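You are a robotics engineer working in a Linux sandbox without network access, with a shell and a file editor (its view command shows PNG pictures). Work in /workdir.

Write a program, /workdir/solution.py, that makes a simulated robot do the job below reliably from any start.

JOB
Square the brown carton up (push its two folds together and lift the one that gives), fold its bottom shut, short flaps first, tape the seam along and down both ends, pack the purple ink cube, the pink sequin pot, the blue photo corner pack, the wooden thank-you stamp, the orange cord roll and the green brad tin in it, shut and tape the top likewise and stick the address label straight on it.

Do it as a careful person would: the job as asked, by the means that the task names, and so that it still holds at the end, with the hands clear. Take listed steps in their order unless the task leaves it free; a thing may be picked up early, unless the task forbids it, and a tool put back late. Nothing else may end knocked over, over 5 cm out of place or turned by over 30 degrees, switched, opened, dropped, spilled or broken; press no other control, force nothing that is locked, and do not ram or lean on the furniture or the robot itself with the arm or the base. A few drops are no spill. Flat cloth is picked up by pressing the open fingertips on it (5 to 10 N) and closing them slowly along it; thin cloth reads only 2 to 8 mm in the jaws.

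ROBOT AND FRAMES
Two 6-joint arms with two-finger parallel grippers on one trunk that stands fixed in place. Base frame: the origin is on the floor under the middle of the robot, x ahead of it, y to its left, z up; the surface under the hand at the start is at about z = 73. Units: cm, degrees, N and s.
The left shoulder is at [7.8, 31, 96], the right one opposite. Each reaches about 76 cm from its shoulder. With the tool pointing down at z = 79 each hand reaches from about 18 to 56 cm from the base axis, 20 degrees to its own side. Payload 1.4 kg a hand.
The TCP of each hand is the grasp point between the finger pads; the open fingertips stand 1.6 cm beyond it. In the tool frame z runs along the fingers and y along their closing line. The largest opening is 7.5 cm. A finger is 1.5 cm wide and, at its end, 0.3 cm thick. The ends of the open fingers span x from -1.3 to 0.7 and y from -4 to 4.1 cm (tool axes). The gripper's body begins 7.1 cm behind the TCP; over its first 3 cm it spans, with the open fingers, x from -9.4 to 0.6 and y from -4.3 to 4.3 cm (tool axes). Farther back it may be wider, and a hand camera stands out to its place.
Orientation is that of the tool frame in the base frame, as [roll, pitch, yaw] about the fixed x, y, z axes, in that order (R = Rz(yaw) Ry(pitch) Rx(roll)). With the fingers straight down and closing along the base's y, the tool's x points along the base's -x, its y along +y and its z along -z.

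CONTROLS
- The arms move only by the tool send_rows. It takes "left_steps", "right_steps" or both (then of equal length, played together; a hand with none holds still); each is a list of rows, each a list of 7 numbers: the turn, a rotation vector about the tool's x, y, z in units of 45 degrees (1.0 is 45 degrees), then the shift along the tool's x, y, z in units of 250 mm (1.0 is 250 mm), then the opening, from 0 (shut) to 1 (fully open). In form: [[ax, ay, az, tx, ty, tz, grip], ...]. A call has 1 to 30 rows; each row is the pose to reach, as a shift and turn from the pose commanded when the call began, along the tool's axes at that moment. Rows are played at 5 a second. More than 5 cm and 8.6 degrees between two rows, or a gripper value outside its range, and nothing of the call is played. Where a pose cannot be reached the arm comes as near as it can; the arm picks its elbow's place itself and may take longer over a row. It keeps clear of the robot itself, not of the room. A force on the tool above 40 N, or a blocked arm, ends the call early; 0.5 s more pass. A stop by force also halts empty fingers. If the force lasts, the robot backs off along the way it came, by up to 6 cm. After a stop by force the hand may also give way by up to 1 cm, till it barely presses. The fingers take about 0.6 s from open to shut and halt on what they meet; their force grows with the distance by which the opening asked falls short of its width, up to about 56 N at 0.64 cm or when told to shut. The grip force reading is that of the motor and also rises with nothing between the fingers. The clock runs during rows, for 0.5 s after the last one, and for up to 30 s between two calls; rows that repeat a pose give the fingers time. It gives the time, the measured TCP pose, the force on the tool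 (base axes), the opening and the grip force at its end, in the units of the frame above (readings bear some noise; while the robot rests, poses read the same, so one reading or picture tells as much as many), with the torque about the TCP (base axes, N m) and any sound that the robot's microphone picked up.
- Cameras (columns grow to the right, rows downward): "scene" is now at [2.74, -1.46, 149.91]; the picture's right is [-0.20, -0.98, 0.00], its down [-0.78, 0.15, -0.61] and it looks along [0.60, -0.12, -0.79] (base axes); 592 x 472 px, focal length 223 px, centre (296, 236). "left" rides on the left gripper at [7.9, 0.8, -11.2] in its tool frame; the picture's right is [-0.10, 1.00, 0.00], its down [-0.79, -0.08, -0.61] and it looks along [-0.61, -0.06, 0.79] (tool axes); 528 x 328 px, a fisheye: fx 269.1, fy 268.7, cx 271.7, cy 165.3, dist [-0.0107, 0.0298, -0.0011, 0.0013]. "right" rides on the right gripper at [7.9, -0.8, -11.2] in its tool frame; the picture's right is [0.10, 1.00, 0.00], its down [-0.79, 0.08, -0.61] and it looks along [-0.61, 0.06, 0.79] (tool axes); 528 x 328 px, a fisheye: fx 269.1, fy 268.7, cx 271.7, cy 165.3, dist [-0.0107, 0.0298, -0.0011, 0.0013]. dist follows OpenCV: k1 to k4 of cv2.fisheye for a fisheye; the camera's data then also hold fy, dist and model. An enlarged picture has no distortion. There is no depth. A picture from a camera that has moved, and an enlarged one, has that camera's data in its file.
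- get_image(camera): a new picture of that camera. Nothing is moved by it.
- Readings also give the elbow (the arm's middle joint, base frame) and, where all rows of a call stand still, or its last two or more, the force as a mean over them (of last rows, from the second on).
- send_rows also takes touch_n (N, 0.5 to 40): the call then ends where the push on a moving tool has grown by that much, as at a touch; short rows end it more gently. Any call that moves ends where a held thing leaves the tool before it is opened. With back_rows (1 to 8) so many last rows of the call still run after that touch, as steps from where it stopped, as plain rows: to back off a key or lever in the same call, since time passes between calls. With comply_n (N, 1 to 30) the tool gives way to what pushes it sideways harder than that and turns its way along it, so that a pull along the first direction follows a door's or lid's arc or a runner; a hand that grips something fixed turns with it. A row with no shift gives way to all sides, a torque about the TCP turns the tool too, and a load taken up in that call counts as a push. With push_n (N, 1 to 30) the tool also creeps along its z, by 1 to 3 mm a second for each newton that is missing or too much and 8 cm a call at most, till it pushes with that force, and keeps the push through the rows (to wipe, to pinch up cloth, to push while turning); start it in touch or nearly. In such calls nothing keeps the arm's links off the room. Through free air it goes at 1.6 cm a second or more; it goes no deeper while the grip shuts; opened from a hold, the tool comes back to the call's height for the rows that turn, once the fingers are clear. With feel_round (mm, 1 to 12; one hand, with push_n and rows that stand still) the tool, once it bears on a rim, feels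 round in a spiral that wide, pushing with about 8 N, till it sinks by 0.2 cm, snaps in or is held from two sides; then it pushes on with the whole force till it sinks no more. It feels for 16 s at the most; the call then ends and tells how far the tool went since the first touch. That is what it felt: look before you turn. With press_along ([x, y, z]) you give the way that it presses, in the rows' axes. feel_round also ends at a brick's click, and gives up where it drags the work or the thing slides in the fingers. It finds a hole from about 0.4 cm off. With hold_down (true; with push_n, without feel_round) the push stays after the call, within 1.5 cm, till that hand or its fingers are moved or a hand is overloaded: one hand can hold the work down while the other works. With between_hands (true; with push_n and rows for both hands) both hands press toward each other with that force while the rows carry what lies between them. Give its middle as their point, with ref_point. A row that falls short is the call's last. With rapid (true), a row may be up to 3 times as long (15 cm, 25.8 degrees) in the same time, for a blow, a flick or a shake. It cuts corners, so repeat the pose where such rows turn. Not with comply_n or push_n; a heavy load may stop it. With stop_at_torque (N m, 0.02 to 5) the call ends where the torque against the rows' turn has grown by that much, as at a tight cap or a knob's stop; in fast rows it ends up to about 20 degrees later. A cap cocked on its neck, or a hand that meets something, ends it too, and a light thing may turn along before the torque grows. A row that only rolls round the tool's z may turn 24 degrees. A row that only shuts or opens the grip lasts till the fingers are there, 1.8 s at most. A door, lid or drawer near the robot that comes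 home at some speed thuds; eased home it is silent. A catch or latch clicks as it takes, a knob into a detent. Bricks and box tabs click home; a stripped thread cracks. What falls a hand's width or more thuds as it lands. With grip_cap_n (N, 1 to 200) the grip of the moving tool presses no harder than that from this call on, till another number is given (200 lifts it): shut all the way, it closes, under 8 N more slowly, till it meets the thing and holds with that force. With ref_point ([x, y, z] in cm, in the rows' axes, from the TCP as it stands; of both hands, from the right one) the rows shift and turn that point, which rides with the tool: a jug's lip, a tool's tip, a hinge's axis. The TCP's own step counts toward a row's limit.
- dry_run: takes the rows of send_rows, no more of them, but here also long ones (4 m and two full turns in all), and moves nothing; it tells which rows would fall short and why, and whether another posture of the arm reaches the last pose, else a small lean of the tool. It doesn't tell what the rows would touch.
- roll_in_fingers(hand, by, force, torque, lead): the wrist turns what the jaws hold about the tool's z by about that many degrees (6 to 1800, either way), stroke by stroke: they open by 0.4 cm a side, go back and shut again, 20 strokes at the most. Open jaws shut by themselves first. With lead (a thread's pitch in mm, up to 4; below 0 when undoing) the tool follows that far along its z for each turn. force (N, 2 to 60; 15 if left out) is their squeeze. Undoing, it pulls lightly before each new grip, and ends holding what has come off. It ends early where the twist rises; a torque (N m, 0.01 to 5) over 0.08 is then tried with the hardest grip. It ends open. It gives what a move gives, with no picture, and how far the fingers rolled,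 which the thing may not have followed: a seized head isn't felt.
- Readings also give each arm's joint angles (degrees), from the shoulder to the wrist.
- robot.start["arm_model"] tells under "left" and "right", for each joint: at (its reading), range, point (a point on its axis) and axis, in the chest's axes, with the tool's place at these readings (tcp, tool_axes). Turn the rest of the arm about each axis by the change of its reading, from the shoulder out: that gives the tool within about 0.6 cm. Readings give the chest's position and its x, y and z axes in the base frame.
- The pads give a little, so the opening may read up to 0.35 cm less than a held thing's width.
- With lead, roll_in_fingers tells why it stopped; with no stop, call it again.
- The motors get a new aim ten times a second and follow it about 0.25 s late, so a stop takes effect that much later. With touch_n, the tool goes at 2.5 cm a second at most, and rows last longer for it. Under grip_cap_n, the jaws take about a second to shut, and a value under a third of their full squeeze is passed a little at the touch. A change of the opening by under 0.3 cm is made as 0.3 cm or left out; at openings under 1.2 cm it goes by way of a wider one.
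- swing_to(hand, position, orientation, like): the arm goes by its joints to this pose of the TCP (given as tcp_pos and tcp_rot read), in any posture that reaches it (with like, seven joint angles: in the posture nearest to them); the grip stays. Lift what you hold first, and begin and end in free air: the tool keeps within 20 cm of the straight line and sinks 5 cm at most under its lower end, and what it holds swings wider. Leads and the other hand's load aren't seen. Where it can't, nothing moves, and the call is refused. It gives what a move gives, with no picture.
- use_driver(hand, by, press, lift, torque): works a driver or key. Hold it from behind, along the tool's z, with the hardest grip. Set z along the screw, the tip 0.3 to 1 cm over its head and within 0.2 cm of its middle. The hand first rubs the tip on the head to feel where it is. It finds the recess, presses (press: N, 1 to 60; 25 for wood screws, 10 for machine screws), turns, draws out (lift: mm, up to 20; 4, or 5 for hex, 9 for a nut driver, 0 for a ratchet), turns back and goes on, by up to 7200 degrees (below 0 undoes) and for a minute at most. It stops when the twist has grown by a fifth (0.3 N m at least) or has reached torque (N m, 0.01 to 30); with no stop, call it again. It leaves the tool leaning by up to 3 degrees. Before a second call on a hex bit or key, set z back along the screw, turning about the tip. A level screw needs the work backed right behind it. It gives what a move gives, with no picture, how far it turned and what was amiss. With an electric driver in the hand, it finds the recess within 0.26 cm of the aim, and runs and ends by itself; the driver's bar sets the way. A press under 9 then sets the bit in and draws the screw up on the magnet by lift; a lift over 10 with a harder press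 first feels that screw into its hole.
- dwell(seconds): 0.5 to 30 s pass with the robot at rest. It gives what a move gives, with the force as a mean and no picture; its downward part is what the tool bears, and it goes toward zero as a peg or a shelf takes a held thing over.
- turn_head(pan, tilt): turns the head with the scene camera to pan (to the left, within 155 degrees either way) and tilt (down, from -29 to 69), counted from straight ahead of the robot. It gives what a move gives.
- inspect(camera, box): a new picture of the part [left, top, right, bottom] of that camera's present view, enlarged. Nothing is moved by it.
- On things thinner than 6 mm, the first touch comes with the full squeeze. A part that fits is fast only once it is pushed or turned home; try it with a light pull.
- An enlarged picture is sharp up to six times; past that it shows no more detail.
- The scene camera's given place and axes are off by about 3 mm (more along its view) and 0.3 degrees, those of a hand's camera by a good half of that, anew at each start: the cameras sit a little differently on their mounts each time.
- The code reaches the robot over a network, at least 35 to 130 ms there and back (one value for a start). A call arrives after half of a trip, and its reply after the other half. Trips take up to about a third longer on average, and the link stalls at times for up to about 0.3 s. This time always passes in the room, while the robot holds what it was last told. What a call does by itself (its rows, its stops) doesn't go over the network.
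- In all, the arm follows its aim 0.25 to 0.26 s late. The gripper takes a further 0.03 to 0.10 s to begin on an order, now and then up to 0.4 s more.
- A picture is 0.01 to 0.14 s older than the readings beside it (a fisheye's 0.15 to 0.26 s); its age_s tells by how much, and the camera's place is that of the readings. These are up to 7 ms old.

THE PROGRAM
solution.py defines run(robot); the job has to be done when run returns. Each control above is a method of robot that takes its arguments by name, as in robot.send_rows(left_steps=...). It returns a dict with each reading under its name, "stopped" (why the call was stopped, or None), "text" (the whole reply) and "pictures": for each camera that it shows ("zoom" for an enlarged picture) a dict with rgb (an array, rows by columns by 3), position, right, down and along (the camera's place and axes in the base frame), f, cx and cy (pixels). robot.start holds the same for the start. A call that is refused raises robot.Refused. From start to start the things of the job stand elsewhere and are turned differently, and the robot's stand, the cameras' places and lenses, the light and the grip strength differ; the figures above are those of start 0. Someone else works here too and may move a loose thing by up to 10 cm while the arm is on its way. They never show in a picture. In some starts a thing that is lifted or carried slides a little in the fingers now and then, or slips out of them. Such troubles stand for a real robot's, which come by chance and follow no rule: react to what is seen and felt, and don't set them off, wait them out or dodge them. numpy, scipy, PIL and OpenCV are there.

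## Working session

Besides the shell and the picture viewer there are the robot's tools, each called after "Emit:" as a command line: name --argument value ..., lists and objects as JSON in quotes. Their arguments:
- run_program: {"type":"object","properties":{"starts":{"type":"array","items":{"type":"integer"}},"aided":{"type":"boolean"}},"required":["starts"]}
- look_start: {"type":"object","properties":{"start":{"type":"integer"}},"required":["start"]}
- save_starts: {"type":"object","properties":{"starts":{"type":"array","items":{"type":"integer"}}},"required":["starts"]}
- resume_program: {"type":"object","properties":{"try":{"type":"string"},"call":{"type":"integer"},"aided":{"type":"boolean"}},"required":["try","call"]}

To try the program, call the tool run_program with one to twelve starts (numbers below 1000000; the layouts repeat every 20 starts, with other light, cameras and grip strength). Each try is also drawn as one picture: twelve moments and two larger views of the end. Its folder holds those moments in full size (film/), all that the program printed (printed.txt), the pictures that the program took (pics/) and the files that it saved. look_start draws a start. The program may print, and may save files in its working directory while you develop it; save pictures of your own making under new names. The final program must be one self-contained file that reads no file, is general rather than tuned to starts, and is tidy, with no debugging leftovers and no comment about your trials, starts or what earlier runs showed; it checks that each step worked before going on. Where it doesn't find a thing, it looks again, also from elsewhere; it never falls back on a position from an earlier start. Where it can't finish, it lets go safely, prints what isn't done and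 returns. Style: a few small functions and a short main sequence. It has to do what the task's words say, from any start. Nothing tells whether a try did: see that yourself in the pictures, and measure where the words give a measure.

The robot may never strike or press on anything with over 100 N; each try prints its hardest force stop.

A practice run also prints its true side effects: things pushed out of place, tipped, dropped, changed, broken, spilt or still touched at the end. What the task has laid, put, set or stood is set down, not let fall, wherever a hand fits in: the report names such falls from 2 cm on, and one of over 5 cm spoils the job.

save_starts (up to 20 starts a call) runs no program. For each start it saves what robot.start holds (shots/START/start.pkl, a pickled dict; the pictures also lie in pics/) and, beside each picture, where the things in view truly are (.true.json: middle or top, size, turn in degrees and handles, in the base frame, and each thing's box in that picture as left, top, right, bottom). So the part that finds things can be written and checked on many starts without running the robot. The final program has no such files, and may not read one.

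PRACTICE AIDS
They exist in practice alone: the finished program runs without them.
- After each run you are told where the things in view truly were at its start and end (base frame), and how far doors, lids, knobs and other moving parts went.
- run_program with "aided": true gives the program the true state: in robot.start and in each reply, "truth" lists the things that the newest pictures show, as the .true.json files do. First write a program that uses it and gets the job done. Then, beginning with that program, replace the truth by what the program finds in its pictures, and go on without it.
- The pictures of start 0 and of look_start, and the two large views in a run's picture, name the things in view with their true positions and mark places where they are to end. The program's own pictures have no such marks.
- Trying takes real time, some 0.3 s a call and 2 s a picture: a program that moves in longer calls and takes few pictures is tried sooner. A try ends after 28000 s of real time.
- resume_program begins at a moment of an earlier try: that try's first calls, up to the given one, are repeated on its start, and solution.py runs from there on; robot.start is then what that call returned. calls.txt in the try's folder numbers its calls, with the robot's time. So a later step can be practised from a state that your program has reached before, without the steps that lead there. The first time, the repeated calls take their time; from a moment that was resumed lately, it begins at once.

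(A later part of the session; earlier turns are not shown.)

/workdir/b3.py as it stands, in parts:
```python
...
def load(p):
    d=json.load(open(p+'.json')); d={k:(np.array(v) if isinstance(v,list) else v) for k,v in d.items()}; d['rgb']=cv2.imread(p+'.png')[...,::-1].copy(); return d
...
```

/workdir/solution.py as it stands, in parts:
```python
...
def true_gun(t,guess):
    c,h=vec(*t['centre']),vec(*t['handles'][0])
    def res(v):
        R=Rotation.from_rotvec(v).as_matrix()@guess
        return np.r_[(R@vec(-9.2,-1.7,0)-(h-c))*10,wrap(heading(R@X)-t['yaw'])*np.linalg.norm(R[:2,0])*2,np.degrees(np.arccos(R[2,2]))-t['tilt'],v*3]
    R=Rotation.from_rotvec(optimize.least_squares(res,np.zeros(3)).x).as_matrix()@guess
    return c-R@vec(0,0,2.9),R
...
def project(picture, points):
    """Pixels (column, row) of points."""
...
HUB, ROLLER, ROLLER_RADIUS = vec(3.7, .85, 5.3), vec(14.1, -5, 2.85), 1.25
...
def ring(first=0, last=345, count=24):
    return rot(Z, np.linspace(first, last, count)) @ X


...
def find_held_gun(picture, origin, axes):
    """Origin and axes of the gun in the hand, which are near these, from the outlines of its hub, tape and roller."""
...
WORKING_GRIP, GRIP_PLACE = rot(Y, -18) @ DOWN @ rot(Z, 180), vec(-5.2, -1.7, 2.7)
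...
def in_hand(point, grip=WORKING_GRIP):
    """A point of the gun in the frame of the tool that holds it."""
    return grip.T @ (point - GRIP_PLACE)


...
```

```bash
cd /workdir; cat tape.py items.py
```

```text
from job import *


# ---------------------------------------------------------------- the tape gun

WORKING_GRIP, GRIP_PLACE = rot(Y, -18) @ DOWN @ rot(Z, 180), vec(-5.2, -1.7, 2.7)
GUN_PARTS = ((3.7, .85, 5.8), (13.5, -4.5, 2.8), (-10, -1.7, 1.8), (-14, -1.7, 1.8))
FIRST_TILT, FAR_TILT = 12, -44


def in_hand(point, grip=WORKING_GRIP):
    """A point of the gun in the frame of the tool that holds it."""
    return grip.T @ (point - GRIP_PLACE)


def at_gun(gun, grip):
    """The right hand's poses above the handle of a lying gun and round it."""
    origin, axes = gun
    return [(origin + axes @ (GRIP_PLACE - back * grip @ Z), axes @ grip) for back in (6, 0)]


def take_gun(job, grip, lean=0):
    """Take the gun by its handle, close to the roll, and lift it; whether it is in the hand."""
    arms = job.arms
    above, down = at_gun(job.room.gun, rot(X, lean) @ grip)
    job.travel("right", above, .8)
    arms.settle({"right": above})
    if arms.shift(1.5, right=down[0] - above[0], touch_n=15):
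        arms.jaws(right=0)
    note("gun", arms.opening("right"), arms.force("right"), thing("tape gun"), job.room.gun[0], heading(job.room.gun[1] @ X))
    if arms.holds("right") and arms.opening("right") < 2.7 and arms.shift(1, right=4 * Z) and arms.shift(1.5, right=4 * Z):
        job.gun_grip, job.room.gun_there = grip, False
        arms.load["right"] = [(*in_hand(vec(x, y, 2.85), grip), radius) for x, y, radius in GUN_PARTS]
        return True
    arms.jaws(right=.8)
    arms.shift(right=5 * Z)
    job.park("right")
    return False


def lay_gun(job, place):
    """Put the gun down at this place, if it is still in the hand."""
    arms = job.arms
    above, (p, axes) = at_gun(place, job.gun_grip)
    if arms.holds("right"):
        job.travel("right", (p + 8 * Z, axes), 0)
    if arms.holds("right"):
        arms.play({"right": [(p + 4.5 * Z, axes)]}, 1.5)
        arms.play({"right": [(p, axes)]}, .5, touch_n=15)
        arms.jaws(right=.7)
        arms.play({"right": [above]}, 1.5)
        job.room.gun = place
    job.room.gun_there, arms.load["right"] = True, ()
    job.park("right")


def move_gun(job, goal):
    """Bring the gun to the goal from wherever it lies; if the wrist does not turn that far, by way of the gun's stand."""
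    places = [goal] + [(job.gun_stand[0], rot(Z, yaw)) for yaw in range(-150, 181, 30)]
    grips = [(pitch, 0) for pitch in range(12, 43, 6)] + [(pitch, 180) for pitch in range(-42, 19, 6)]

    def poses(place, grip, lean):
        return at_gun(job.room.gun, tool(0, lean, *grip)) + at_gun(places[place], tool(0, 0, *grip))

    def cost(place, grip, lean):
        return (place and 100 + turn_between(places[place][1], goal[1]) / 3) + abs(grip[0] - 18) / 3 + grip[1] / 20 + 2 * abs(lean)

    for _ in range(8):
        origin, axes = job.locate_gun()
        if np.linalg.norm(origin - goal[0]) < 2.5 and turn_between(axes, goal[1]) < 8:
            return
        place, grip, lean = easiest("right", (range(len(places)), grips, range(-30, 31, 10)), poses, .8, job.blocks()[:1] + job.carton.blocks(), cost)
        if take_gun(job, tool(0, 0, *grip), lean):
            lay_gun(job, places[place])
    raise Failed("the tape gun does not get to its place")


def find_stand(job):
    """A free place where the wrist can take the gun by the working grip."""
    things = [job.room.card, *job.taping_place(LYING).blocks(), *job.carton.blocks()]

    def gun(x, y, yaw):
        return vec(job.room.edge + x, y, TABLE), rot(Z, yaw)

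    def poses(*place):
        return at_gun(gun(*place), WORKING_GRIP) + at_gun(gun(*place), tool(pitch=24))

    def crowding(*place):
        origin, axes = gun(*place)
        parts = np.array(GUN_PARTS)
        return max(0, 9 - clearance(origin + parts * (1, 1, 0) @ axes.T + 3 * Z, parts[:, 2], things)) * 8 + abs(place[1] + 64)

    return gun(*easiest("right", (range(8, 21, 3), range(-68, -47, 2), range(25, 61, 5)), poses, .8, BODY, crowding))


# ---------------------------------------------------------------- taping

def hover(job, pose, grip):
    """Bring the left hand to this pose from above; how far its command then lies off."""
    arms = job.arms
    job.travel("left", (pose[0] + 2 * Z, pose[1]), grip)
    arms.play({"left": [pose]}, 1.5)
    arms.settle({"left": pose})
    return arms.aim["left"][0] - pose[0]


def press_top(job, p, axes, force, push=0):
    """Press the left fingertips on the carton's top in this pose, with a push that grows until the force is felt."""
    arms, carton = job.arms, job.carton
    for _ in range(8):
        arms.play({"left": [braced("left", p, axes, (-push * Z, CORNER))]}, 1)
        note("press", push, (arms.point("left", CORNER) - carton.at(0, 0, carton.top)) @ carton.axes, arms.force("left"), brief())
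        if abs(arms.force("left")[2] - force) < 2:
            break
        push += np.clip(.7 * (force - arms.force("left")[2]), -5, 7)


def release(job, by):
    arms = job.arms
    p, axes = arms.pose("left")
    arms.play({"left": [(p + Z, axes), (p + by, axes)]}, 1.5)


def hold_seam(job):
    """Set a left fingertip on each long flap, bring them down together and hold them shut."""
    arms, carton = job.arms, job.carton

    def poses(y, lean, angles=(0, 90)):
        return [placed(carton.at(0, y, carton.top + 5.8 * cos(angle)), tool(carton.yaw, -lean, 0, 90), CORNER) for angle in angles]

    best = easiest("left", ((5.5, 7), range(34, 63, 4)), poses, 1, job.room.blocks(), lambda y, lean: y * 3 + lean / 4)
    sag = hover(job, poses(*best)[0], 1)
    job.confirm()
    for angle, push in ((45, 0), (55, 2), (63, 5), (72, 8), (81, 10), (90, 12)):
        (p, axes), = poses(*best, [angle])
        arms.play({"left": [braced("left", p + sag, axes, (-push * Z, CORNER))]}, 1)
        arms.jaws(left=(WIDE + CARD - 11.6 * sin(angle)) / 7.5)
        note(angle, (arms.point("left", CORNER) - carton.at(0, 0, carton.top)) @ carton.axes, arms.force("left"), arms.opening("left"), brief())
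    press_top(job, p + sag, axes, 23, push)
    if not -2 < arms.point("left", CORNER)[2] - TABLE - carton.top < 1:
        raise Failed("the long flaps do not lie flat")


def gun_pose(carton, y, z, tilt, roller=in_hand(ROLLER), grip=WORKING_GRIP):
    """The right hand's pose for the roller's middle at y and z over the seam, the gun's nose tilted ahead."""
    axes = carton.axes @ rot(X, tilt) @ np.column_stack([-Z, -Y, -X]) @ grip
    return placed(carton.at(0, y, carton.top + z), axes, roller)


def steady(job):
    """Hold the carton down by its far flap, beside the way that the right arm takes to the left end."""
    carton = job.carton
    way = [gun_pose(carton, *station) for station in
           ((-2, 1.25, FIRST_TILT), (4, 1.25, -15), (10, 1.25, FAR_TILT), (14, 2, FAR_TILT), (12.6, -5, FAR_TILT), (12.6, -5, -24), (15.6, 4, -38))]
    blocks = job.blocks() + [carton.box((-3, -11, 0), (3, 14, 30))] + arm_blocks("right", way, spare=4)

    def poses(y, azimuth, elevation, roll):
        pose = placed(carton.at(5.5, y, carton.top + .2), tool(azimuth, 0, 90 - elevation, roll), TIP)
        return [pose, braced("left", *pose, (-18 * Z, CORNER))]

    options = (3, 6, 8.5), range(-140, -49, 10), range(20, 61, 8), range(-180, 180, 30)
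    best = easiest("left", options, poses, 0, blocks, lambda y, azimuth, elevation, roll: -elevation / 5 + y / 3, room=2)
    p, axes = poses(*best)[0]
    press_top(job, p + hover(job, (p + 1.3 * Z, axes), 0), axes, 18)


class Roller:
    """The gun's roller, led along the seam with a chosen force, which the soft arm's stretch provides."""

    def __init__(self, job):
        self.job, self.arms = job, job.arms
        self.at, self.grip, self.sag, self.rips = in_hand(ROLLER), WORKING_GRIP, np.zeros(3), 0

    def look(self):
        """See where the gun truly is, for the wrist's readings are some degrees off."""
        p, axes = self.arms.pose("right")
        gun_axes = axes @ self.grip.T
        origin = p + axes @ self.at - gun_axes @ ROLLER
        picture = self.job.eye.look(corners(origin + gun_axes @ vec(7, -1, 2.85), (11, 9, 6), gun_axes))
        try:
            origin, gun_axes = find_held_gun(picture, origin, gun_axes)
        finally:
            seen_gun(self, picture, origin, gun_axes)
        self.at, self.grip = (origin + gun_axes @ ROLLER - p) @ axes, gun_axes.T @ axes

    def go(self, y, z, tilt, push=(0, 0), drag=(0, 0)):
        """Go to y and z over the seam; how far from there the roller came to rest, in the carton's axes."""
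        arms, carton = self.arms, self.job.carton
        p, axes = gun_pose(carton, y, z, tilt, self.at, self.grip)
        push, drag = carton.axes @ vec(0, *push), carton.axes @ vec(0, *drag)
        pose = braced("right", p + self.sag, axes, (push + drag, self.at), (4.2 * Z, in_hand(vec(2, .3, 2.85))))
        if not arms.play({"right": [pose]}, 1.2, 5) or not arms.holds("right"):
            raise Failed("the tape gun was stopped or lost")
        error = arms.point("right", self.at) - p - axes @ self.at
        across = push * (error @ push) / max(push @ push, 1e-6)
        if np.linalg.norm(across) < 1.5:
            self.sag = self.sag - np.clip(.6 * (error - across), -.5, .5)
        self.rips += arms.heard("rip")
        note(round(y, 1), round(z, 1), "err", error @ carton.axes, "true", true_roller(self), "F", ((arms.force("right") + 4.2 * Z) @ carton.axes).round(), *extra(arms.reading), brief()[:32])
        return error @ carton.axes


def tape_seam(job):
    """Run the gun up the right end, along the seam and down the left end, and cut the tape."""
    roller, end = Roller(job), LONG / 2 + CARD + ROLLER_RADIUS
    job.travel("right", gun_pose(job.carton, -14.5, 3, FIRST_TILT), 0)
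    roller.go(-15, 2, FIRST_TILT)
    roller.look()
    for y, push in ((-15, 0), (-14, 0), (-end, 2), (-end, 5)):
        error = roller.go(y, -4.8, FIRST_TILT, (push, 0))
    roller.at = roller.at - error[1] * job.carton.axes @ Y @ job.arms.pose("right")[1]
    for z in np.arange(-4.8, -.4, .8):
        roller.go(-end, z, FIRST_TILT, (6, 0))
    job.first_end += roller.rips
    if job.first_end < 2:
        roller.go(-15, z, FIRST_TILT)
        raise Failed("the tape does not take on the carton's end")
    for y, z, push in ((-end, 0, (2, 0)), (-end, 2.8, (0, 0)), (-9.8, 2.8, (0, 0)), (-9.8, 1.25, (0, -3)), (-9.8, 1.25, (0, -7))):
        roller.go(y, z, FIRST_TILT, push, (.7, 0))
    for y in np.arange(-8.6, -1, 1.4):
        roller.go(y, 1.25, FIRST_TILT, (0, -7), (1.5, 0))
    job.carton = job.carton.folded(SHUT)
    release(job, job.carton.axes @ vec(0, 6, 5))
    steady(job)
    for y in np.arange(-.6, 10.5, 1.2):
        roller.go(y, 1.25, np.interp(y, (-2, 10), (FIRST_TILT, FAR_TILT)), (0, -7), (1.5, 0))
    for y, z, push in ((10.8, 1.25, (0, -2)), (11.5, 2.2, (0, 0)), (14, 2, (0, 0)), (14, -.7, (0, 0)), (end, -.7, (-3, 0)), (end, -.7, (-6, 0))):
        roller.go(y, z, FAR_TILT, push)
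    for z in np.arange(-1.4, -5.1, -.7):
        roller.go(end, z, FAR_TILT, (-6, 0))
    for tilt in range(FAR_TILT + 4, -20, 4):
        roller.go(end, z, tilt, (-6, 0))
        if job.arms.heard("snap"):
            break
    for y, z in ((end + .5, z), (end + 3, z), (end + 3, 4)):
        roller.go(y, z, FAR_TILT + 6)
    release(job, job.carton.axes @ vec(3, 3, 4))


def seam_is_taped(job):
    """Whether tape shows all along the seam and down the end that faces the head."""
    carton = job.carton
    picture = job.eye.look(corners(carton.at(0, 0, carton.top), (12, 14, 5), carton.axes))
    line = [(y, 0) for y in np.arange(-10, 10.1)] + [(LONG / 2 + CARD, z) for z in (-1.3, -2.2, -3.1)]
    warmth = sample(shades(picture)[1], project(picture, np.array([[carton.at(x, y, carton.top + z) for x in (0, -5, 5)] for y, z in line])))
    note("tape seen", (warmth[:, 0] - warmth[:, 1:].mean(1)) * 10)
    return (warmth[:, 0] - warmth[:, 1:].mean(1) > .25).all()
from tape import *


# ---------------------------------------------------------------- packing

Item = collections.namedtuple("Item", "name size round hue chroma")
ITEMS = (Item("purple ink cube", vec(3.4, 3.4, 2.4), False, 302, 40), Item("pink sequin pot", vec(4, 4, 2.8), True, 322, 20),
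         Item("blue photo corner pack", vec(3.4, 4.4, 2.6), False, 277, 42), Item("wooden stamp", vec(3.4, 4.6, 2.6), False, 80, 7),
         Item("orange cord roll", vec(4, 4, 3), True, 52, 28), Item("green brad tin", vec(4.2, 4.2, 2.2), True, 155, 25))

SLOTS, MIDDLE_SLOT = ((3.2, 6.3), (-1.5, -6.3), (-1.5, 3.8), (3.2, -3.8), (3.2, 1.2), (-1.5, -1.2)), (1, .5)


def find_item(picture, item, guess, spread, blocks=(), known=False):
    """(x, y, yaw, height) of an item near the guess and outside the blocks, from its outline and hue, and how well these fit."""
    rgb = cv2.GaussianBlur(picture["rgb"].astype(np.float32), (0, 0), .8) / 255
    light, a, b = cv2.cvtColor(rgb, cv2.COLOR_RGB2LAB).transpose(2, 0, 1)
    colour = a + 1j * b
    grey = colour[(light > 25) & (np.abs(colour) < 14)]
    colour = (colour - np.median(grey.real) - 1j * np.median(grey.imag)) * np.exp(-1j * np.radians(item.hue))
    likeness = np.clip(2 * colour.real / item.chroma - .8, 0, 1) * np.exp(-(colour.imag / (np.abs(colour) / 6 + 3)) ** 2)
    outward = ring() if item.round else np.repeat(vec(-X, Y, X, -Y), 6, 0)
    along = 0 if item.round else np.cross(Z, outward) * np.tile(np.linspace(-.8, .8, 6), 4)[:, None]
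    outline = (outward + along) * item.size / 2
    guess = vec(*guess[:2], guess[2] if known else 0, .3)

    def score(poses, coarseness):
        turns, feet = rot(Z, -poses[:, 2]), poses[:, [0, 1, 3]] + TABLE * Z
        points, normals = feet[:, None] + outline @ turns, outward @ turns
        sight = unit(picture["position"] - points)
        across = unit(np.cross(np.cross(Z, normals), sight)) * np.sign(sight[..., 2:]) * (.4 if known else .8) * coarseness
        fits = []
        for raised in ((sight * normals).sum(-1, keepdims=True) < 0, 1)[:1 + known]:
            inner, outer = (project(picture, points + raised * item.size[2] * Z + s * across) for s in (-1, 1))
            steps = [(sample(image, inner) - sample(image, outer)) / size for image, size in ((light, 25), (a, 14), (b, 14))]
            fits.append((np.tanh(np.linalg.norm(steps, axis=0)) + sample(likeness, inner) - sample(likeness, outer)).mean(1) / 2)
        odd = known * .02 * np.linalg.norm((poses - guess) * (1, 1, 0, 1), axis=1) + (clearance(feet[:, None], 1, blocks) < 0 if blocks else 0)
        return np.mean(fits, 0) - odd

    return search(score, guess, (spread, spread, 8, 1.2) if known else (spread, spread, 90, 0), int(2000 + 400 * spread + 4000 * known), 14)


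def locate_item(job, item, guess):
    """Look for the item near the guess, then all over the table: its place, or None; note what stands round it."""
    elsewhere, found = [*job.carton.blocks(), block(job.room.gun[0], (14, 7, 5), job.room.gun[1])], []
    for middle, spread in ((guess, 13), (vec(job.room.edge + 16, 12), 24), (vec(job.room.edge + 16, -28), 24)):
        picture = job.eye.look(corners(vec(*middle[:2], TABLE), (spread + 5, spread + 5, 2)))
        found.append((*find_item(picture, item, middle, spread, elsewhere), picture))
        note(item.name, found[-1][0], found[-1][1] * 100, thing(item.name.split()[0]))
        if found[-1][1] > .46:
            break
    place, fit, picture = max(found, key=lambda each: each[1])
    keep("head", picture, item.name, guess)
    elsewhere.append(block(vec(*place[:2], TABLE), (1, 1, 1)))
    others = [(other, *find_item(picture, other, place, 7, elsewhere)) for other in ITEMS[ITEMS.index(item) + 1:]]
    job.neighbours = [block((x, y, TABLE), other.size * (.48, .48, 1) + .4 * Z, rot(Z, yaw)) for other, (x, y, yaw, _), seen in others if seen > .38]
    return place if fit > .36 else None


def round_item(item, place, turn, pitch, lean=0):
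    """A hand's poses above a standing item and with the fingertips round it."""
    x, y, yaw, height = place
    p, axes = placed(vec(x, y, TABLE + height + item.size[2] - 1), tool(yaw + turn, lean, pitch), vec(-.5, 0, .9))
    return [(p + 5 * rot(Z, yaw + turn) @ rot(X, lean) @ Z, axes), (p, axes)]


def best_grasp(job, hand, item, place):
    """The slant (turn, pitch, lean) and the opening with which the hand best takes the item, and how hard that is."""
    def poses(slack, *slant):
        return round_item(item, place, *slant)

    def opening(slack, turn):
        return item.size[int(turn % 180 == 0)] + slack

    def cost(slack, turn, pitch, lean):
        p, axes = poses(slack, turn, pitch, lean)[1]
        fingers = [(x, s * (opening(slack, turn) / 2 + .4), z) for s in (1, -1) for x, z in ((.2, 1.2), (-.7, 1.2), (.2, -.5), (-1.6, -.5))]
        gap = clearance(p + np.array(fingers) @ axes.T, .4, job.neighbours) if job.neighbours else 1
        return abs(pitch) / 2 + abs(lean) * 1.5 + 8 * opening(0, turn) - 5 * slack + 25 * max(0, .8 - gap)

    options = (2.6, 1.6), range(-180, 180, 15 if item.round else 90), range(-10, 41 if hand == "left" else 21, 5), (0, -7, 7, -14, 14)
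    slack, *slant = easiest(hand, options, poses, .85, job.blocks(), cost)
    return slant, opening(slack, slant[0]) / 7.5, hardship(hand, [poses(slack, *slant)], .85, job.blocks())[0] + abs(slant[2])


def hand_view(arms, hand, box):
    picture = arms.call("inspect", camera=hand, box=box)["pictures"]["zoom"]
    return carried(picture, arms.read_pose(hand), arms.pose(hand))


def take_item(job, hand, item, place):
    """Hover over the item, see it by the hand's camera, grip and lift it; its middle and axes in the hand, or None."""
    arms, (slant, grip, _) = job.arms, best_grasp(job, hand, item, place)
    above, _ = round_item(item, place, *slant)
    job.travel(hand, above, grip)
    arms.settle({hand: above}, .4)
    picture = hand_view(arms, hand, [130, 20, 410, 300])
    seen, fit = find_item(picture, item, place, 4, known=True)
    note("hover", seen, fit * 100, thing(item.name.split()[0]))
    keep("item", picture, item.name, place)
    if fit < .34:
        return None
    seen[2] = place[2] if item.round else seen[2]
    above, (p, axes) = round_item(item, seen, *slant)
    sag = arms.aim[hand][0] - arms.pose(hand)[0]
    arms.play({hand: [(p + (above[0] - p) * .6 + sag, axes)]}, 1.5)
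    if arms.play({hand: [(p + sag, axes)]}, touch_n=9):
        arms.settle({hand: (p, axes)}, .25)
        arms.play({hand: [(*arms.aim[hand], 0)] * 7}, grip_cap_n=22)
    arms.shift(1.5, **{hand: above[0] - p})
    note("took", arms.opening(hand), thing(item.name.split()[0]))
    if arms.holds(hand):
        middle = (vec(*seen[:2], TABLE + seen[3] + item.size[2] / 2) - p) @ axes
        arms.load[hand] = [(*middle, 2.8)]
        return middle, tool(slant[0], 0, slant[1]).T
    return None


def set_item(job, hand, item, held, spot, axes, height, slack=1.2):
    """From this height, lower the held item until it stands on the spot, let go and rise; whether it was set there."""
    arms, (middle, turned) = job.arms, held
    p = spot - (axes @ middle - np.abs(axes @ turned)[2] @ item.size / 2 * Z) * Z
    job.travel(hand, (p + height * Z, axes), 0)
    arms.settle({hand: (p + height * Z, axes)}, .2)
    above = arms.aim[hand]
    if arms.holds(hand):
        arms.play({hand: [(above[0] - (height + 1.5) * Z, axes)]}, touch_n=6)
        note("set", arms.pose(hand)[0] - p, arms.force(hand), thing(item.name.split()[0]), brief())
    arrived = arms.holds(hand) and arms.pose(hand)[0][2] < p[2] + slack
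    if arrived:
        arms.jaws(**{hand: (arms.opening(hand) + 1.2) / 7.5})
    arms.shift(1, **{hand: 3 * Z})
    arms.play({hand: [above]}, 2)
    note("left it", thing(item.name.split()[0]), *extra(arms.reading))
    if not arms.holds(hand):
        arms.load[hand] = ()
    return arrived


def put_aside(job, hand, item, held):
    """Set the held item on a free place of the table from which the right hand takes it easily; that place."""
    spots = list(itertools.product(np.arange(max(28, job.room.edge + 4.5), job.room.edge + 20, 2.5), range(-11, 11)))
    blocks, yaws = job.blocks(), range(-180, 180, 15)
    spots = np.array([spot for spot in spots if clearance(vec((*spot, TABLE)), 3, blocks[1:]) > .6] or spots)
    places = [(*spot, yaw, 0) for spot in spots for yaw in yaws]

    def setting(x, y, yaw):
        return [(vec(x, y, TABLE + z), rot(Z, yaw) @ held[1].T) for z in (2, 7)]

    taking = hardship("right", [round_item(item, place, 0, 5) for place in places], .95, blocks).reshape(len(spots), -1, 1 if item.round else 6)
    costs = hardship(hand, [setting(*place[:3]) for place in places], .75, blocks).reshape(taking.shape) + taking.min(1, keepdims=True)
    x, y, yaw, _ = places[np.argmin(costs + np.linalg.norm(spots - (6, 30), axis=1)[:, None, None] / 3)]
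    note("aside", x, y, yaw, costs.min())
    set_item(job, hand, item, held, vec(x, y, TABLE), setting(x, y, yaw)[0][1], 5, 4)
    return vec(x, y, yaw)


def put_in(job, item, held, slot):
    """Set the held item on the carton's floor, near the far wall or the near one, or else in the middle; whether it is there."""
    for (x, y), slack in ((slot, 1.2), (MIDDLE_SLOT, 4)):
        axes = job.carton.axes @ rot(Y, -20 if x > 2 else -4 - 6 * (x > 0)) @ rot(X, y * 3.6) @ tool(roll=90 * np.sign(y))
        if set_item(job, "right", item, held, job.carton.at(x, y, .8), axes, 20, slack):
            return True
        if not job.arms.holds("right"):
            return lies_inside(job, item)
    put_aside(job, "right", item, held)
    return False


def lies_inside(job, item):
    """Whether the right hand's camera sees the item on the carton's floor."""
    carton = job.carton
    job.travel("right", (carton.at(1, -4, 22), carton.axes @ rot(X, -20) @ tool(roll=-90)), 1)
    (x, y, *_), fit = find_item(hand_view(job.arms, "right", [60, 0, 480, 328]), item, carton.foot, 10)
    note("inside", x, y, fit * 100, thing(item.name.split()[0]))
    return fit > .42 and (np.abs((vec(x, y, 0) - carton.foot) @ carton.axes)[:2] < (WIDE / 2, LONG / 2)).all()


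def pack(job, item, slot):
    """Bring the item into the carton, by way of the left hand if the right one does not reach it."""
    place = job.room.tray[0]
    for _ in range(8):
        place = locate_item(job, item, place)
        if place is None:
            if lies_inside(job, item):
                return
            break
        hand = "left" if best_grasp(job, "right", item, place)[2] > 20 else "right"
        if hand == "right":
            job.locate(job.carton)
        held = take_item(job, hand, item, place)
        if held and hand == "left":
            place = put_aside(job, hand, item, held)
        elif held and put_in(job, item, held, slot):
            return
        job.park(hand)
    raise Failed(f"the {item.name} is not packed")


def left_behind(job):
    """The items that are still seen on the tray or round it."""
    picture = job.eye.look(corners(job.room.tray[0], (22, 25, 2)))
    fits = [find_item(picture, item, job.room.tray[0], 19, job.carton.blocks())[1] for item in ITEMS]
    note("left behind", np.array(fits) * 100)
    return [item for item, fit in zip(ITEMS, fits) if fit > .55]
```

```bash
cd /workdir; cat label.py cal.py; cat off.py; nproc; free -g
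```

```text
from items import *


# ---------------------------------------------------------------- the label

LABEL, PINCHED = vec(11.4, 7.6, 0), 1.7
LABEL_LINE = -3.2


def take_label(job):
    """Pinch the label's free end and peel it off its feeder; the axes of that end in the hand."""
    arms, (middle, along) = job.arms, job.room.label
    picture = job.eye.look(corners(middle, (18, 18, 2)))
    middle, along = job.room.label = find_label(picture, vec(*middle[:2], heading(along @ X)), (11, 11, 20))

    def poses(slope, twist):
        axes = along @ tool(twist, 0, 90 - slope, -90)
        return [placed(middle + along @ vec(PINCHED - LABEL[0] / 2 - back, 0, z), axes, TIP) for back, z in ((4, 0), (0, 0), (4, 8))]

    slope, twist = easiest("left", ((15, 20, 25, 30, 35), (0, -10, -20)), poses, .45, job.blocks(), lambda slope, twist: slope - twist)
    before, at, lifted = poses(slope, twist)
    job.travel("left", before, .45)
    arms.settle({"left": before})
    arms.shift(1, left=at[0] - before[0])
    arms.jaws(left=0)
    note("pinched", thing("address"), arms.point("left", TIP), arms.force("left"))
    arms.shift(1, left=lifted[0] - at[0])
    note("lifted", thing("address"), arms.point("left", TIP))
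    return at[1].T @ along @ rot(Z, twist) @ rot(Y, slope) @ rot(Z, -twist)


def find_held_label(job, axes):
    """The far end and the axes of the label that hangs from the left fingers with about these axes, or None."""
    pinch, steps = job.arms.point("left", TIP), np.linspace(0, 1, 12)[:, None]
    length = LABEL[0] - PINCHED
    picture = job.eye.look(corners(pinch + axes @ X * length / 2, (9, 9, 5)))
    coolness = -shades(picture)[1] / .15
    outlines = [(coolness, vec(1, s * LABEL[1] / 2, 0) + steps * (length - 1.5) * X, s * Y[None]) for s in (1, -1)]
    outlines.append((coolness, vec(length, -3.4, 0) + steps * 6.8 * Y, X[None]))
    pinch, axes, fit = fit_pose(picture, outlines, pinch, axes, (2.5, 2.5, .3, 12, 12, 12))
    note("held label", pinch + axes @ X * (length - 5.7), heading(axes @ X), heading(axes @ Y) - 90, np.degrees(np.arccos(axes[2, 2])), thing("address"))
    return (pinch + axes @ X * length, axes) if fit > .4 else None


def lay_label(job, held):
    """Touch the top with the label's far end and lower the pinched one; whether there was a label in the hand."""
    arms, carton = job.arms, job.carton
    along, goal = carton.axes @ rot(Z, -90), carton.at(LABEL_LINE, -LABEL[0] / 2, carton.top)
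    above = placed(goal + along @ vec(-7.2, 0, 9.3), along @ rot(Y, 27) @ held.T, TIP)
    job.travel("left", (above[0] + 4 * Z, above[1]), 0)
    arms.shift(1.5, left=-4 * Z)
    arms.settle({"left": above})
    seen = find_held_label(job, along @ rot(Y, 43))
    if seen:
        end, label = seen
        turn = rot(Z, carton.yaw - heading(label @ Y))
        (p, axes), pinch = arms.aim["left"], arms.point("left", TIP)
        span, hand = turn @ (pinch - end) @ along, turn @ (p - pinch)
        first = heading(vec(-span[0], span[2]))
        arc = [goal + hand + along @ rot(Y, slope - first) @ span for slope in np.linspace(first, 5, 6)]
        arms.play({"left": [(p, turn @ axes) for p in [arc[0] + 2 * Z] + arc]}, .8)
        note("laid", thing("address"), goal - 5.7 * along @ X, heading(along @ X), arms.force("left"), arms.point("left", TIP) - goal)
    return bool(seen)


def press_label(job):
    """Hold the label down with a right fingertip while the left hand lets go; then press it on all along."""
    arms, carton = job.arms, job.carton

    def poses(lean, pitch):
        return [placed(carton.at(LABEL_LINE, y, carton.top + 3), tool(carton.yaw, lean, pitch), TIP) for y in (0, -4.4, 4.4)]

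    above = poses(*easiest("right", ((35, 25), (0, 8, 16, 24)), poses, 0, job.blocks(), lambda lean, pitch: pitch / 3 - lean))[0]
    job.travel("right", above, 0)
    arms.settle({"right": (above[0] - 1.5 * Z, above[1])})
    arms.touch_down("right", CORNER)
    arms.shift(right=-.5 * Z)
    note("pressed", thing("address"), arms.force("right"))
    arms.jaws(left=.15)
    arms.shift(.6, left=carton.axes @ vec(0, 4.5, 2.2))
    note("let go", thing("address"), arms.force("left"))
    job.park("left")
    p, axes = arms.aim["right"]
    dabs = [(p + carton.axes @ vec(0, y, z), axes) for y in (0, 2.2, 4.4, -2.2, -4.4) for z in (3.5, 1, 0, 0, 0, 3.5)]
    arms.play({"right": dabs[4:]}, 1.5)
    job.park("right")


def stick_label(job):
    job.locate(job.carton)
    for _ in range(3):
        if lay_label(job, take_label(job)):
            break
        job.arms.jaws(left=.3)
        job.park("left")
    else:
        raise Failed("the label does not come off its feeder")
    press_label(job)
    job.locate(job.carton)
    carton = job.carton
    middle = carton.at(LABEL_LINE, 0, carton.top)
    picture = job.eye.look(corners(middle, (12, 14, 1)))
    place, fit = find_rectangle(picture, -shades(picture)[1] / .15, middle[2], LABEL[:2] / 2, vec(*middle[:2], carton.yaw - 90), (4, 4, 20))
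    note("label", place, fit * 100, thing("address"))
    if fit < .4 or abs(place[2] - carton.yaw + 90) > 8:
        raise Failed("the label is not straight on the top")
from label import *


# ---------------------------------------------------------------- learning where the hands truly are

GRAIN = .15
Mark = collections.namedtuple("Mark", "point axes patch doubt")


def flattened(picture, middle, axes, half):
    """What the picture shows of a rectangle in the plane of the axes' x and y."""
    x, y = (np.arange(-int(size / GRAIN), int(size / GRAIN) + 1) * GRAIN for size in half)
    pixels = project(picture, middle + x[:, None] * axes[:, 0] + y[:, None, None] * axes[:, 1])
    return np.sqrt(np.float32(cv2.remap(cv2.GaussianBlur(picture["rgb"], (0, 0), .7), np.float32(pixels), None, cv2.INTER_LINEAR)))


def landmarks(job):
    """Telling patches of the card, the label, the flat carton and the items, as the head camera sees them."""
    room, marks = job.room, []

    def mark(picture, point, axes, doubt):
        marks.append(Mark(point, axes, flattened(picture, point, axes, (2, 2)), doubt * unit(point - picture["position"])))

    middle, _, axes, _ = room.card
    for middle, axes, half, count, doubt in ((middle - 2 * axes @ X, axes[:, [1, 2, 0]], (19, 12), 24, .7), (*room.label, (5.7, 3.8), 8, .15),
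                                             (job.carton.at(0, -7.5, 1), job.carton.axes, (13.5, 19.5), 10, .4)):
        picture = job.eye.look(corners(middle, vec(*half, 0) + 3, axes))
        green = flattened(picture, middle, axes, half)[..., 1].copy()
        for pixel in cv2.goodFeaturesToTrack(green, count, .02, 17, blockSize=9)[:, 0]:
            mark(picture, middle + axes[:, :2] @ (pixel * GRAIN - half), axes, doubt)
    picture = job.eye.look(corners(room.tray[0], (14, 14, 3)))
    for item in ITEMS:
        (x, y, *_), _ = find_item(picture, item, room.tray[0], 11)
        mark(picture, vec(x, y, TABLE + .4 + item.size[2]), np.eye(3), .15)
    return marks


def sighting(picture, mark, doubt):
    """The pixel that shows the mark, within `doubt` radians of where it is expected, or None."""
    sight = mark.point - picture["position"]
    if unit(sight) @ picture["along"] < .5 or abs(unit(sight) @ mark.axes[:, 2]) < .35:
        return None
    reach = 2 + doubt * np.linalg.norm(sight)
    likeness = cv2.matchTemplate(flattened(picture, mark.point, mark.axes, (reach, reach)), mark.patch, cv2.TM_CCOEFF_NORMED)
    _, best, _, place = cv2.minMaxLoc(likeness)
    return project(picture, mark.point + mark.axes[:, :2] @ (vec(*place) - len(likeness) // 2) * GRAIN) if best > .72 else None


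def survey_postures(job, hand, marks):
    """Very different postures near the work, in which the hand's camera faces many marks."""
    q = np.random.default_rng(0).uniform((-25, 5, 30, -10, 25, -108), (68, 80, 130, 80, 150, 108), (30000, 6))
    p, axes, _ = forward(hand, q)
    near = (np.abs(p - (job.room.edge / 2 + 29, -8 + 12 * SIDE[hand], TABLE + 15)) < (12, 20, 7)).all(1)
    q, p, axes = q[near], p[near], axes[near]
    sights = unit(np.array([mark.point for mark in marks]) - (p + axes @ vec(7.9, 0, -11.2))[:, None]) @ axes
    facing = (sights @ unit(vec(-.45, 0, .89)) > .72) & (sights @ vec(-.79, 0, -.61) < .3)
    good = (facing.sum(1) > 11) & (inverse(hand, p, axes)[1] > 8) & (clearance(*balls(hand, q, 1), job.blocks()) > 5)
    q, chosen = q[good], [0]
    for _ in range(12):
        chosen.append(np.argmax(np.linalg.norm((q[:, None] - q[chosen]) * (1, 1, 1, 1, 1, .6), axis=-1).min(1)))
    return sorted(q[chosen[1:]], key=lambda q: q[5])


def fit_trim(hand, views, marks):
    """The trim that makes the hand camera's views (pose as read, picture) agree with the marks."""
    q = np.array([inverse(hand, *pose, AS_READ)[0] for pose, _ in views])
    camera, spread = carried(views[0][1], views[0][0], (0, np.eye(3))), vec(*[1] * 3, *[4] * 3, *[1.5] * 3, *[.17] * 6)
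    points, doubts = (np.array([getattr(mark, name) for mark in marks]) for name in ("point", "doubt"))
    unknowns = np.zeros(15 + len(marks))

    def mounts(unknowns):
        (p, axes, _), error = forward(hand, q, unknowns[:9] * spread[:9]), unknowns[9:15] * spread[9:]
        return p + axes @ error[:3], axes @ Rotation.from_rotvec(error[3:], degrees=True).as_matrix()

    def misses(unknowns):
        p, axes = mounts(unknowns)
        seen = np.einsum("ni,nij->nj", (points + doubts * unknowns[15:, None])[which] - p[view], axes[view])
        return project(camera, seen) - pixels

    def errors(unknowns):
        miss = misses(unknowns)
        return np.r_[(miss / (1 + (miss ** 2).sum(1, keepdims=True) / (doubt * 50) ** 2) ** .45).ravel() / 1.5, unknowns]

    for doubt in (.2, .08, .04):
        pictures = [carried(picture, pose, mount) for (pose, picture), *mount in zip(views, *mounts(unknowns))]
        found = [(i, j, pixel) for i, picture in enumerate(pictures) for j, mark in enumerate(marks)
                 if (pixel := sighting(picture, mark, doubt)) is not None]
        if len(found) < 30:
            raise Failed(f"the {hand} camera does not see the table")
        view, which, pixels = map(np.array, zip(*found))
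        unknowns = optimize.least_squares(errors, unknowns, max_nfev=30).x
    note("trim", hand, unknowns[:15] * spread, len(found), "good", np.bincount(view, np.linalg.norm(misses(unknowns), axis=1) < 2.5), np.median(np.linalg.norm(misses(unknowns), axis=1)))
    return unknowns[:9] * spread[:9]


def calibrate(job):
    """The joints read some degrees wrong: find out by how much, from what the hands' cameras see."""
    arms, marks = job.arms, landmarks(job)
    for hand in HANDS:
        views = []
        for q in survey_postures(job, hand, marks):
            job.travel(hand, forward(hand, q)[:2], 1)
            arms.call("dwell", seconds=.5)
            views.append((arms.read_pose(hand), arms.call("get_image", camera=hand)["pictures"][hand]))
        trim = fit_trim(hand, views, marks)
        arms.aim[hand], TRIM[hand] = retrimmed(hand, arms.aim[hand], TRIM[hand], trim), trim
        job.park(hand)
"""offline reach check: python3 off.py [-v] [layouts]"""
import inspect,sys,builtins,pickle,re,os
os.environ['OMP_NUM_THREADS']='1'
src=open('solution.py').read(); G={}; exec(src,G); globals().update({k:v for k,v in G.items() if k!='__name__'})
LOG=[]; V='-v' in sys.argv
def note(*a):
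    if not isinstance(a[0],str): return
    if a[0]=='easiest':
        if inspect.stack()[2].function=='best_grasp' and a[1]=='right': return
        if a[4]<5 or a[6]<.6 or V or inspect.stack()[2].function=='steady': LOG.append(f'{STAGE[0]}/{inspect.stack()[2].function}: easiest {a[1][0]} {str(a[2]).replace('np.float64','')} m{a[4]:.0f} g{a[6]:.1f}')
    elif a[0]=='aside' and a[4]>15: LOG.append(f'{STAGE[0]}: aside {a[1:]}')
    elif a[0]=='TIGHT way' and a[3] not in (0,23) and a[2]<0: LOG.append(f'{STAGE[0]}: tight {a[1]} {a[2]:.1f} @{a[3]}')
WORST={}; N=[0]
def stage(n): N[0]+=1; STAGE[0]=f'{N[0]}{n}'
class FakeArms(Arms):
    def __init__(s):
        s.aim={h:forward(h,PARK[h])[:2] for h in HANDS}; s.grip=dict.fromkeys(HANDS,1.); s.load=dict.fromkeys(HANDS,()); s.reading={'text':''}; s.n=0
    def call(s,name,**k): return {'stopped':None,'text':''}
    def pose(s,h):
        f=sys._getframe(1)
        while f and f.f_code.co_name not in('meet_folds','press_top','go','hold_seam'): f=f.f_back
        p,R=s.aim[h]
        if f and f.f_code.co_name=='meet_folds' and h=='right' and 'free' in f.f_locals: s.n+=1; return p-J.carton.axes@Y*(.7 if s.n>12 else 0),R
        if f and f.f_code.co_name=='press_top' and 'push' in f.f_locals and h=='left': return f.f_locals['p'],f.f_locals['axes']
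        if f and f.f_code.co_name=='hold_seam' and 'push' in f.f_locals and h=='left': return f.f_locals['p'],f.f_locals['axes']
        if f and f.f_code.co_name=='go' and 'pose' in f.f_locals: return f.f_locals['p'],f.f_locals['axes']
        return p,R
    def opening(s,h): return 2.2
    def heard(s,x): return 1
    def force(s,h):
        f=sys._getframe(1); n=f.f_code.co_name
        if n=='press_top': return Z*f.f_locals['push']*1.2
        if n=='squeeze': return Y*SIDE[h]*(9 if f.f_locals['depth']>.3 else 0)
        if n=='pop_open': return -Y*6
        if n=='carry_open': return Z*6
        if n=='lean_over': return Z*7
        if n=='fold_long_flaps' and 'flap' in f.f_locals and 'angle' in f.f_locals: return f.f_locals['flap']*-1
        return np.zeros(3)
    def touch_down(s,h,at,reach=3): s.shift(**{h:-.9*Z}); return s.point(h,at)[2]
def check_rows(rows):
    B={}; Q={}; who=[f.function for f in inspect.stack()[2:6] if f.function not in('shift','jaws','track','settle','travel','go','squeeze')][0]; st=STAGE[0]+'/'+who
    for h in HANDS:
        r=rows.get(h,[(*A.aim[h],A.grip[h])]); q,m=inverse(h,np.array([x[0] for x in r]),np.array([x[1] for x in r]))
        if h in rows:
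            k=(st,h[0]+' margin'); i=m.argmin()
            if m[i]<WORST.get(k,(2,))[0]: WORST[k]=(m[i],r[i][0].round(),q[i].round())
        B[h]=balls(h,q,r[-1][2]); Q[h]=q
        if h in rows:
            bl=J.room.blocks(); g=clearance(*balls(h,q,r[-1][2]),bl); k=(st,h[0]+' room'); i=g.argmin()
            if g[i]<WORST.get(k,(.3,))[0] and who!='take_gun': WORST[k]=(g[i],r[i][0].round(),int(np.argmin([clearance(*balls(h,q[i],r[-1][2]),[b]) for b in bl])))
    D=np.linalg.norm(B['left'][0][:,:,None]-B['right'][0][:,None],axis=-1)-B['left'][1][:,None]-B['right'][1]
    dg=9
    if len(A.load['right'])==4:
        p,R,_=forward('right',Q['right']); gp=np.array([in_hand(vec(3.7+2.8*cos(a),.85+2.8*sin(a),2.85),J.gun_grip) for a in range(0,360,45)]+[in_hand(vec(x,y,2.85),J.gun_grip) for x,y in((13.5,-4.5),(11,-3),(-10,-1.7),(-14,-1.7))])
        gp=p[:,None]+np.einsum('tij,kj->tki',R,gp); dg=(np.linalg.norm(B['left'][0][:,:,None]-gp[:,None],axis=-1)-B['left'][1][:,None]-3).min()
    for nm,d,lim in (('arms',min(D[:,-8:].min(),D[:,:,-8:].min()),4.5),('hands',D.min(),3),('gun',dg,2)):
        k=(st,nm)
        if d<WORST.get(k,(lim,))[0]: WORST[k]=(d,A.aim['left'][0].round(),A.aim['right'][0].round())
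class FakeEye:
    def look(s,p): return J.pic
class Fake(Job):
    def __init__(s): s.tries=0
    def look_round(s): pass
    def locate(s,*g,reach=0): s.carton=g[0]
    def confirm(s): pass
    def locate_gun(s): return s.room.gun
def locate_item(job,item,guess):
    job.neighbours=[]
    if guess is not job.room.tray[0]: return vec(*guess,0)
    t=[t for k,t in job.truth.items() if item.name.split()[0] in k and 'size' in t][0]; yaw=t['yaw']+90*(t['size'][0]>t['size'][1]+.3)
    return vec(*t['centre'][:2],wrap(yaw,180),.4)
def calibrate(job):
    marks=landmarks(job)
    for h in HANDS:
        for q in survey_postures(job,h,marks): job.travel(h,forward(h,q)[:2],1)
        job.park(h)
def fhl(job,axes): return job.arms.point('left',TIP)+axes@X*(LABEL[0]-PINCHED),axes
def lab(job):
    lay_label(job,take_label(job)); press_label(job)
for k in ('state','show','brief','wall_angle','keep','thing','true_roller'): G[k]=lambda *a,**k:''
G.update(extra=lambda r:[],note=note,check_rows=check_rows,stage=stage,locate_item=locate_item,calibrate=calibrate if '-c' in sys.argv else lambda j:0,hand_view=lambda *a:0,find_held_label=fhl,
   find_label=lambda p,g,s,f=find_label:J.room.label if hasattr(J,'room') else f(p,g,s),seam_is_taped=lambda j:True,left_behind=lambda j:[])
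_fi=find_item; G['find_item']=lambda pic,item,place,spread,*a,**k:(vec(*place),1) if spread==4 else _fi(pic,item,place,spread,*a)
Roller.look=lambda s:0
def one(i):
    global J,A
    d=pickle.load(open(f'rooms/r{i}.pkl','rb')); J=Fake(); J.arms=A=FakeArms(); J.room=Room(d['pic']); J.truth=d['truth']; J.pic=d['pic']; J.eye=FakeEye(); J.gun_home=J.gun_stand=J.room.gun
    J.carton,fit=find_carton(d['pic'],Carton(J.room.edge+18,-17,0,FLAT),18,J.room.warmth)
    LOG.clear(); WORST.clear(); N[0]=0; out=[f'== layout {i} edge {J.room.edge} flat {J.carton.foot[:2]} {J.carton.yaw:.0f} fit {fit:.2f}']
    for name,f in STEPS:
        stage(f.__name__)
        try: (lab if f is stick_label else f)(J)
        except Failed as e: LOG.append(f'{name}: FAILED {e}'); break
    out+=['   '+l for l in LOG]+['   '+' '.join(map(str,(*k,round(v[0],1),*v[1:]))) for k,v in WORST.items()]
    return '\n'.join(out)
from multiprocessing import Pool
with Pool(2) as p:
    for o in p.imap(one,[int(a) for a in sys.argv[1:] if a.isdigit()] or range(20)): print(o,flush=True)
2
               total        used        free      shared  buff/cache   available
Mem:               3           0           3           0           0           3
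Swap:              0           0           0
```

```bash
cd /workdir; ls runs | tail -20; grep -H -A1 "\] pose" runs/10*/log.txt | grep -v "^--" | cut -c1-200; cat v8.py
```

```text
099_start17
099_start3
099_start4
099_start9
100_start1
100_start17
100_start5
100_start9
101_start0
101_start1
101_start16
101_start5
102_start0
102_start1
102_start16
102_start5
103_start0
103_start1
103_start16
103_start5
runs/100_start9/log.txt:[262] pose [-0.7  0.1  0.1  1.   0.3  1.4] 84.8
runs/100_start9/log.txt-[262] roller seen [ -0.7 -14.3   2.4] true [  0.2 -14.8   2. ]
runs/100_start9/log.txt:[329] pose [-1.3  0.1  0.4 -0.5 -1.7  0.9] 84.1
runs/100_start9/log.txt-[329] roller seen [ -0.2 -14.9   2.2] true [  0.6 -15.5   1.8]
runs/101_start16/log.txt:[254] pose [-1.3 -0.3  0.3  2.9  0.3  0.8] 79.8
runs/101_start16/log.txt-[254] roller seen [ -1.  -14.    2.8] true [ -2.1 -14.1   2.5]
runs/101_start16/log.txt:[323] pose [-0.7 -0.9 -0.4  3.   0.4  0.4] 78.1
runs/101_start16/log.txt-[323] roller seen [ -0.1 -15.1   2.1] true [  0.3 -15.    2.4]
runs/103_start1/log.txt:[275] pose [-0.7  0.2  0.   0.1  0.6  0.7] 84.0
runs/103_start1/log.txt-[275] roller seen [ -0.5 -14.3   2.4] true [ -0.3 -15.1   2.2]
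runs/103_start1/log.txt:[672] pose [-0.4 -0.1 -0.3  0.6  1.2  0.6] 80.4
runs/103_start1/log.txt-[672] roller seen [ -0.6 -14.6   1.9] true [ -0.5 -15.1   1.9]
runs/103_start1/log.txt:[751] pose [ 0.4  0.4  0.  -2.  -1.7 -1.4] 91.6
runs/103_start1/log.txt-[751] held label [ 41.4 -21.1  90. ] -53.2 -53.3 40.4 [41.8, -20.8, 89.7] yaw -142.0 tilt 41 z [86.2, 93.3]
runs/103_start16/log.txt:[272] pose [-1.1 -0.6 -0.1  2.6  0.7  0.4] 81.1
runs/103_start16/log.txt-[272] roller seen [ -1.1 -14.1   2.2] true [ -0.7 -14.5   2.1]
runs/103_start5/log.txt:[275] pose [ 0.3 -0.8 -0.9  1.7  1.4  0.9] 74.4
runs/103_start5/log.txt-[275] roller seen [ -0.4 -15.4   1.8] true [  0.1 -14.9   2.7]
runs/103_start5/log.txt:[346] pose [ 1.2 -1.  -0.6 -2.2 -6.9 -2.8] 60.2
runs/103_start5/log.txt-[346] roller seen [  2.1 -18.4   1.5] true [  1.8 -15.2   3.4]
import sys,pickle,glob,time
exec(open('solution.py').read())
from PIL import Image
from multiprocessing import Pool
def draw_item(f):
    D=pickle.load(open(f,'rb')); pic,name,place=D[:3]; item=[i for i in ITEMS if i.name==name][0]
    t=time.time(); seen,fit=find_item(pic,item,place,4,known=True); t=time.time()-t; im=pic['rgb'].copy()
    o=ring() if item.round else vec((1,1,0),(1,-1,0),(-1,-1,0),(-1,1,0))
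    for h in (0,1):
        P=vec(*seen[:2],TABLE+seen[3]+h*item.size[2])+(o*item.size/2)@rot(Z,seen[2]).T
        cv2.polylines(im,[(project(pic,P)*8).round().astype(np.int32)],True,(0,255,0) if h else (255,255,0),1,cv2.LINE_AA,3)
    c=np.clip(project(pic,P.mean(0)).astype(int),110,418); im=im[c[1]-110:c[1]+110,c[0]-110:c[0]+110]
    return f'{f[5:]} {name[:6]} {seen[:3]-place[:3]} z {seen[3]:.2f} fit {fit:.2f} t {t:.1f}',im
if __name__=='__main__':
    with Pool(2) as p: R=p.map(draw_item,sys.argv[1:])
    for s,_ in R: print(s)
    ims=[i for _,i in R]; ims+=[ims[0]*0]*(-len(ims)%8)
    Image.fromarray(np.vstack([np.hstack(ims[i:i+8]) for i in range(0,len(ims),8)])).save('/tmp/m.png')
```

```bash
cd /workdir; cat > g2.py <<'E'
import sys,pickle,glob,time
exec(open('solution.py').read())
from PIL import Image
def note(*a): print(*a)
ims=[]
for f in sys.argv[1:]:
    D=pickle.load(open(f,'rb')); pic=D['pic']; p,axes=D['pose']
    ga=axes@WORKING_GRIP.T; o=p+axes@in_hand(ROLLER)-ga@ROLLER
    to,tR=true_gun(D['truth']['teal tape gun'],ga)
    print(f,'true change',to-o,Rotation.from_matrix(tR@ga.T).as_rotvec(degrees=True))
    im=pic['rgb'].copy()
    for k,col in enumerate(((255,0,0),(0,255,0),(0,0,255))):
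        try: o,ga=find_held_gun(pic,o,ga)
        except Failed: print('failed'); break
        print('  roller err',o+ga@ROLLER-to-tR@ROLLER)
        for P in (HUB+3.85*ring(),ROLLER+2.45*Z+1.2*ring()):
            cv2.polylines(im,[(project(pic,o+P@ga.T)*8).round().astype(np.int32)],True,col,1,cv2.LINE_AA,3)
    ims.append(im)
Image.fromarray(np.hstack(ims)).save('/tmp/m.png')
E
python3 g2.py runs/103_start5/gun275.pkl runs/103_start5/gun346.pkl; sed -n '/^\[335/,/^\[352/p' runs/103_start5/log.txt | cut -c1-220
```

```text
runs/103_start5/gun275.pkl true change [-0.84 -0.22  0.25] [ 0.71  0.19 -0.67]
pose [ 0.34 -0.78 -0.85  1.73  1.4   0.93] 74.3898531196596
  roller err [ 0.83 -0.56 -0.88]
pose [ 0.08 -0.   -0.11 -0.34  0.01 -0.23] 74.90676969201353
  roller err [ 0.92 -0.6  -1.  ]
pose [-0.09 -0.01  0.13  0.46  0.3   0.01] 73.96758401108234
  roller err [ 0.76 -0.52 -0.8 ]
runs/103_start5/gun346.pkl true change [-0.55  0.01  0.26] [ 2.67 -1.05 -0.86]
pose [ 1.24 -1.   -0.64 -2.16 -6.94 -2.76] 60.18583099482599
  roller err [ 3.26 -1.91 -1.82]
pose [-0.22  0.12 -0.1  -1.85 -2.6  -1.45] 66.22677542306272
  roller err [ 3.75 -2.11 -2.23]
pose [-1.1   0.55  1.15 -0.12  0.18  0.27] 62.245559121061675
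  roller err [ 2.59 -1.62 -1.07]
```

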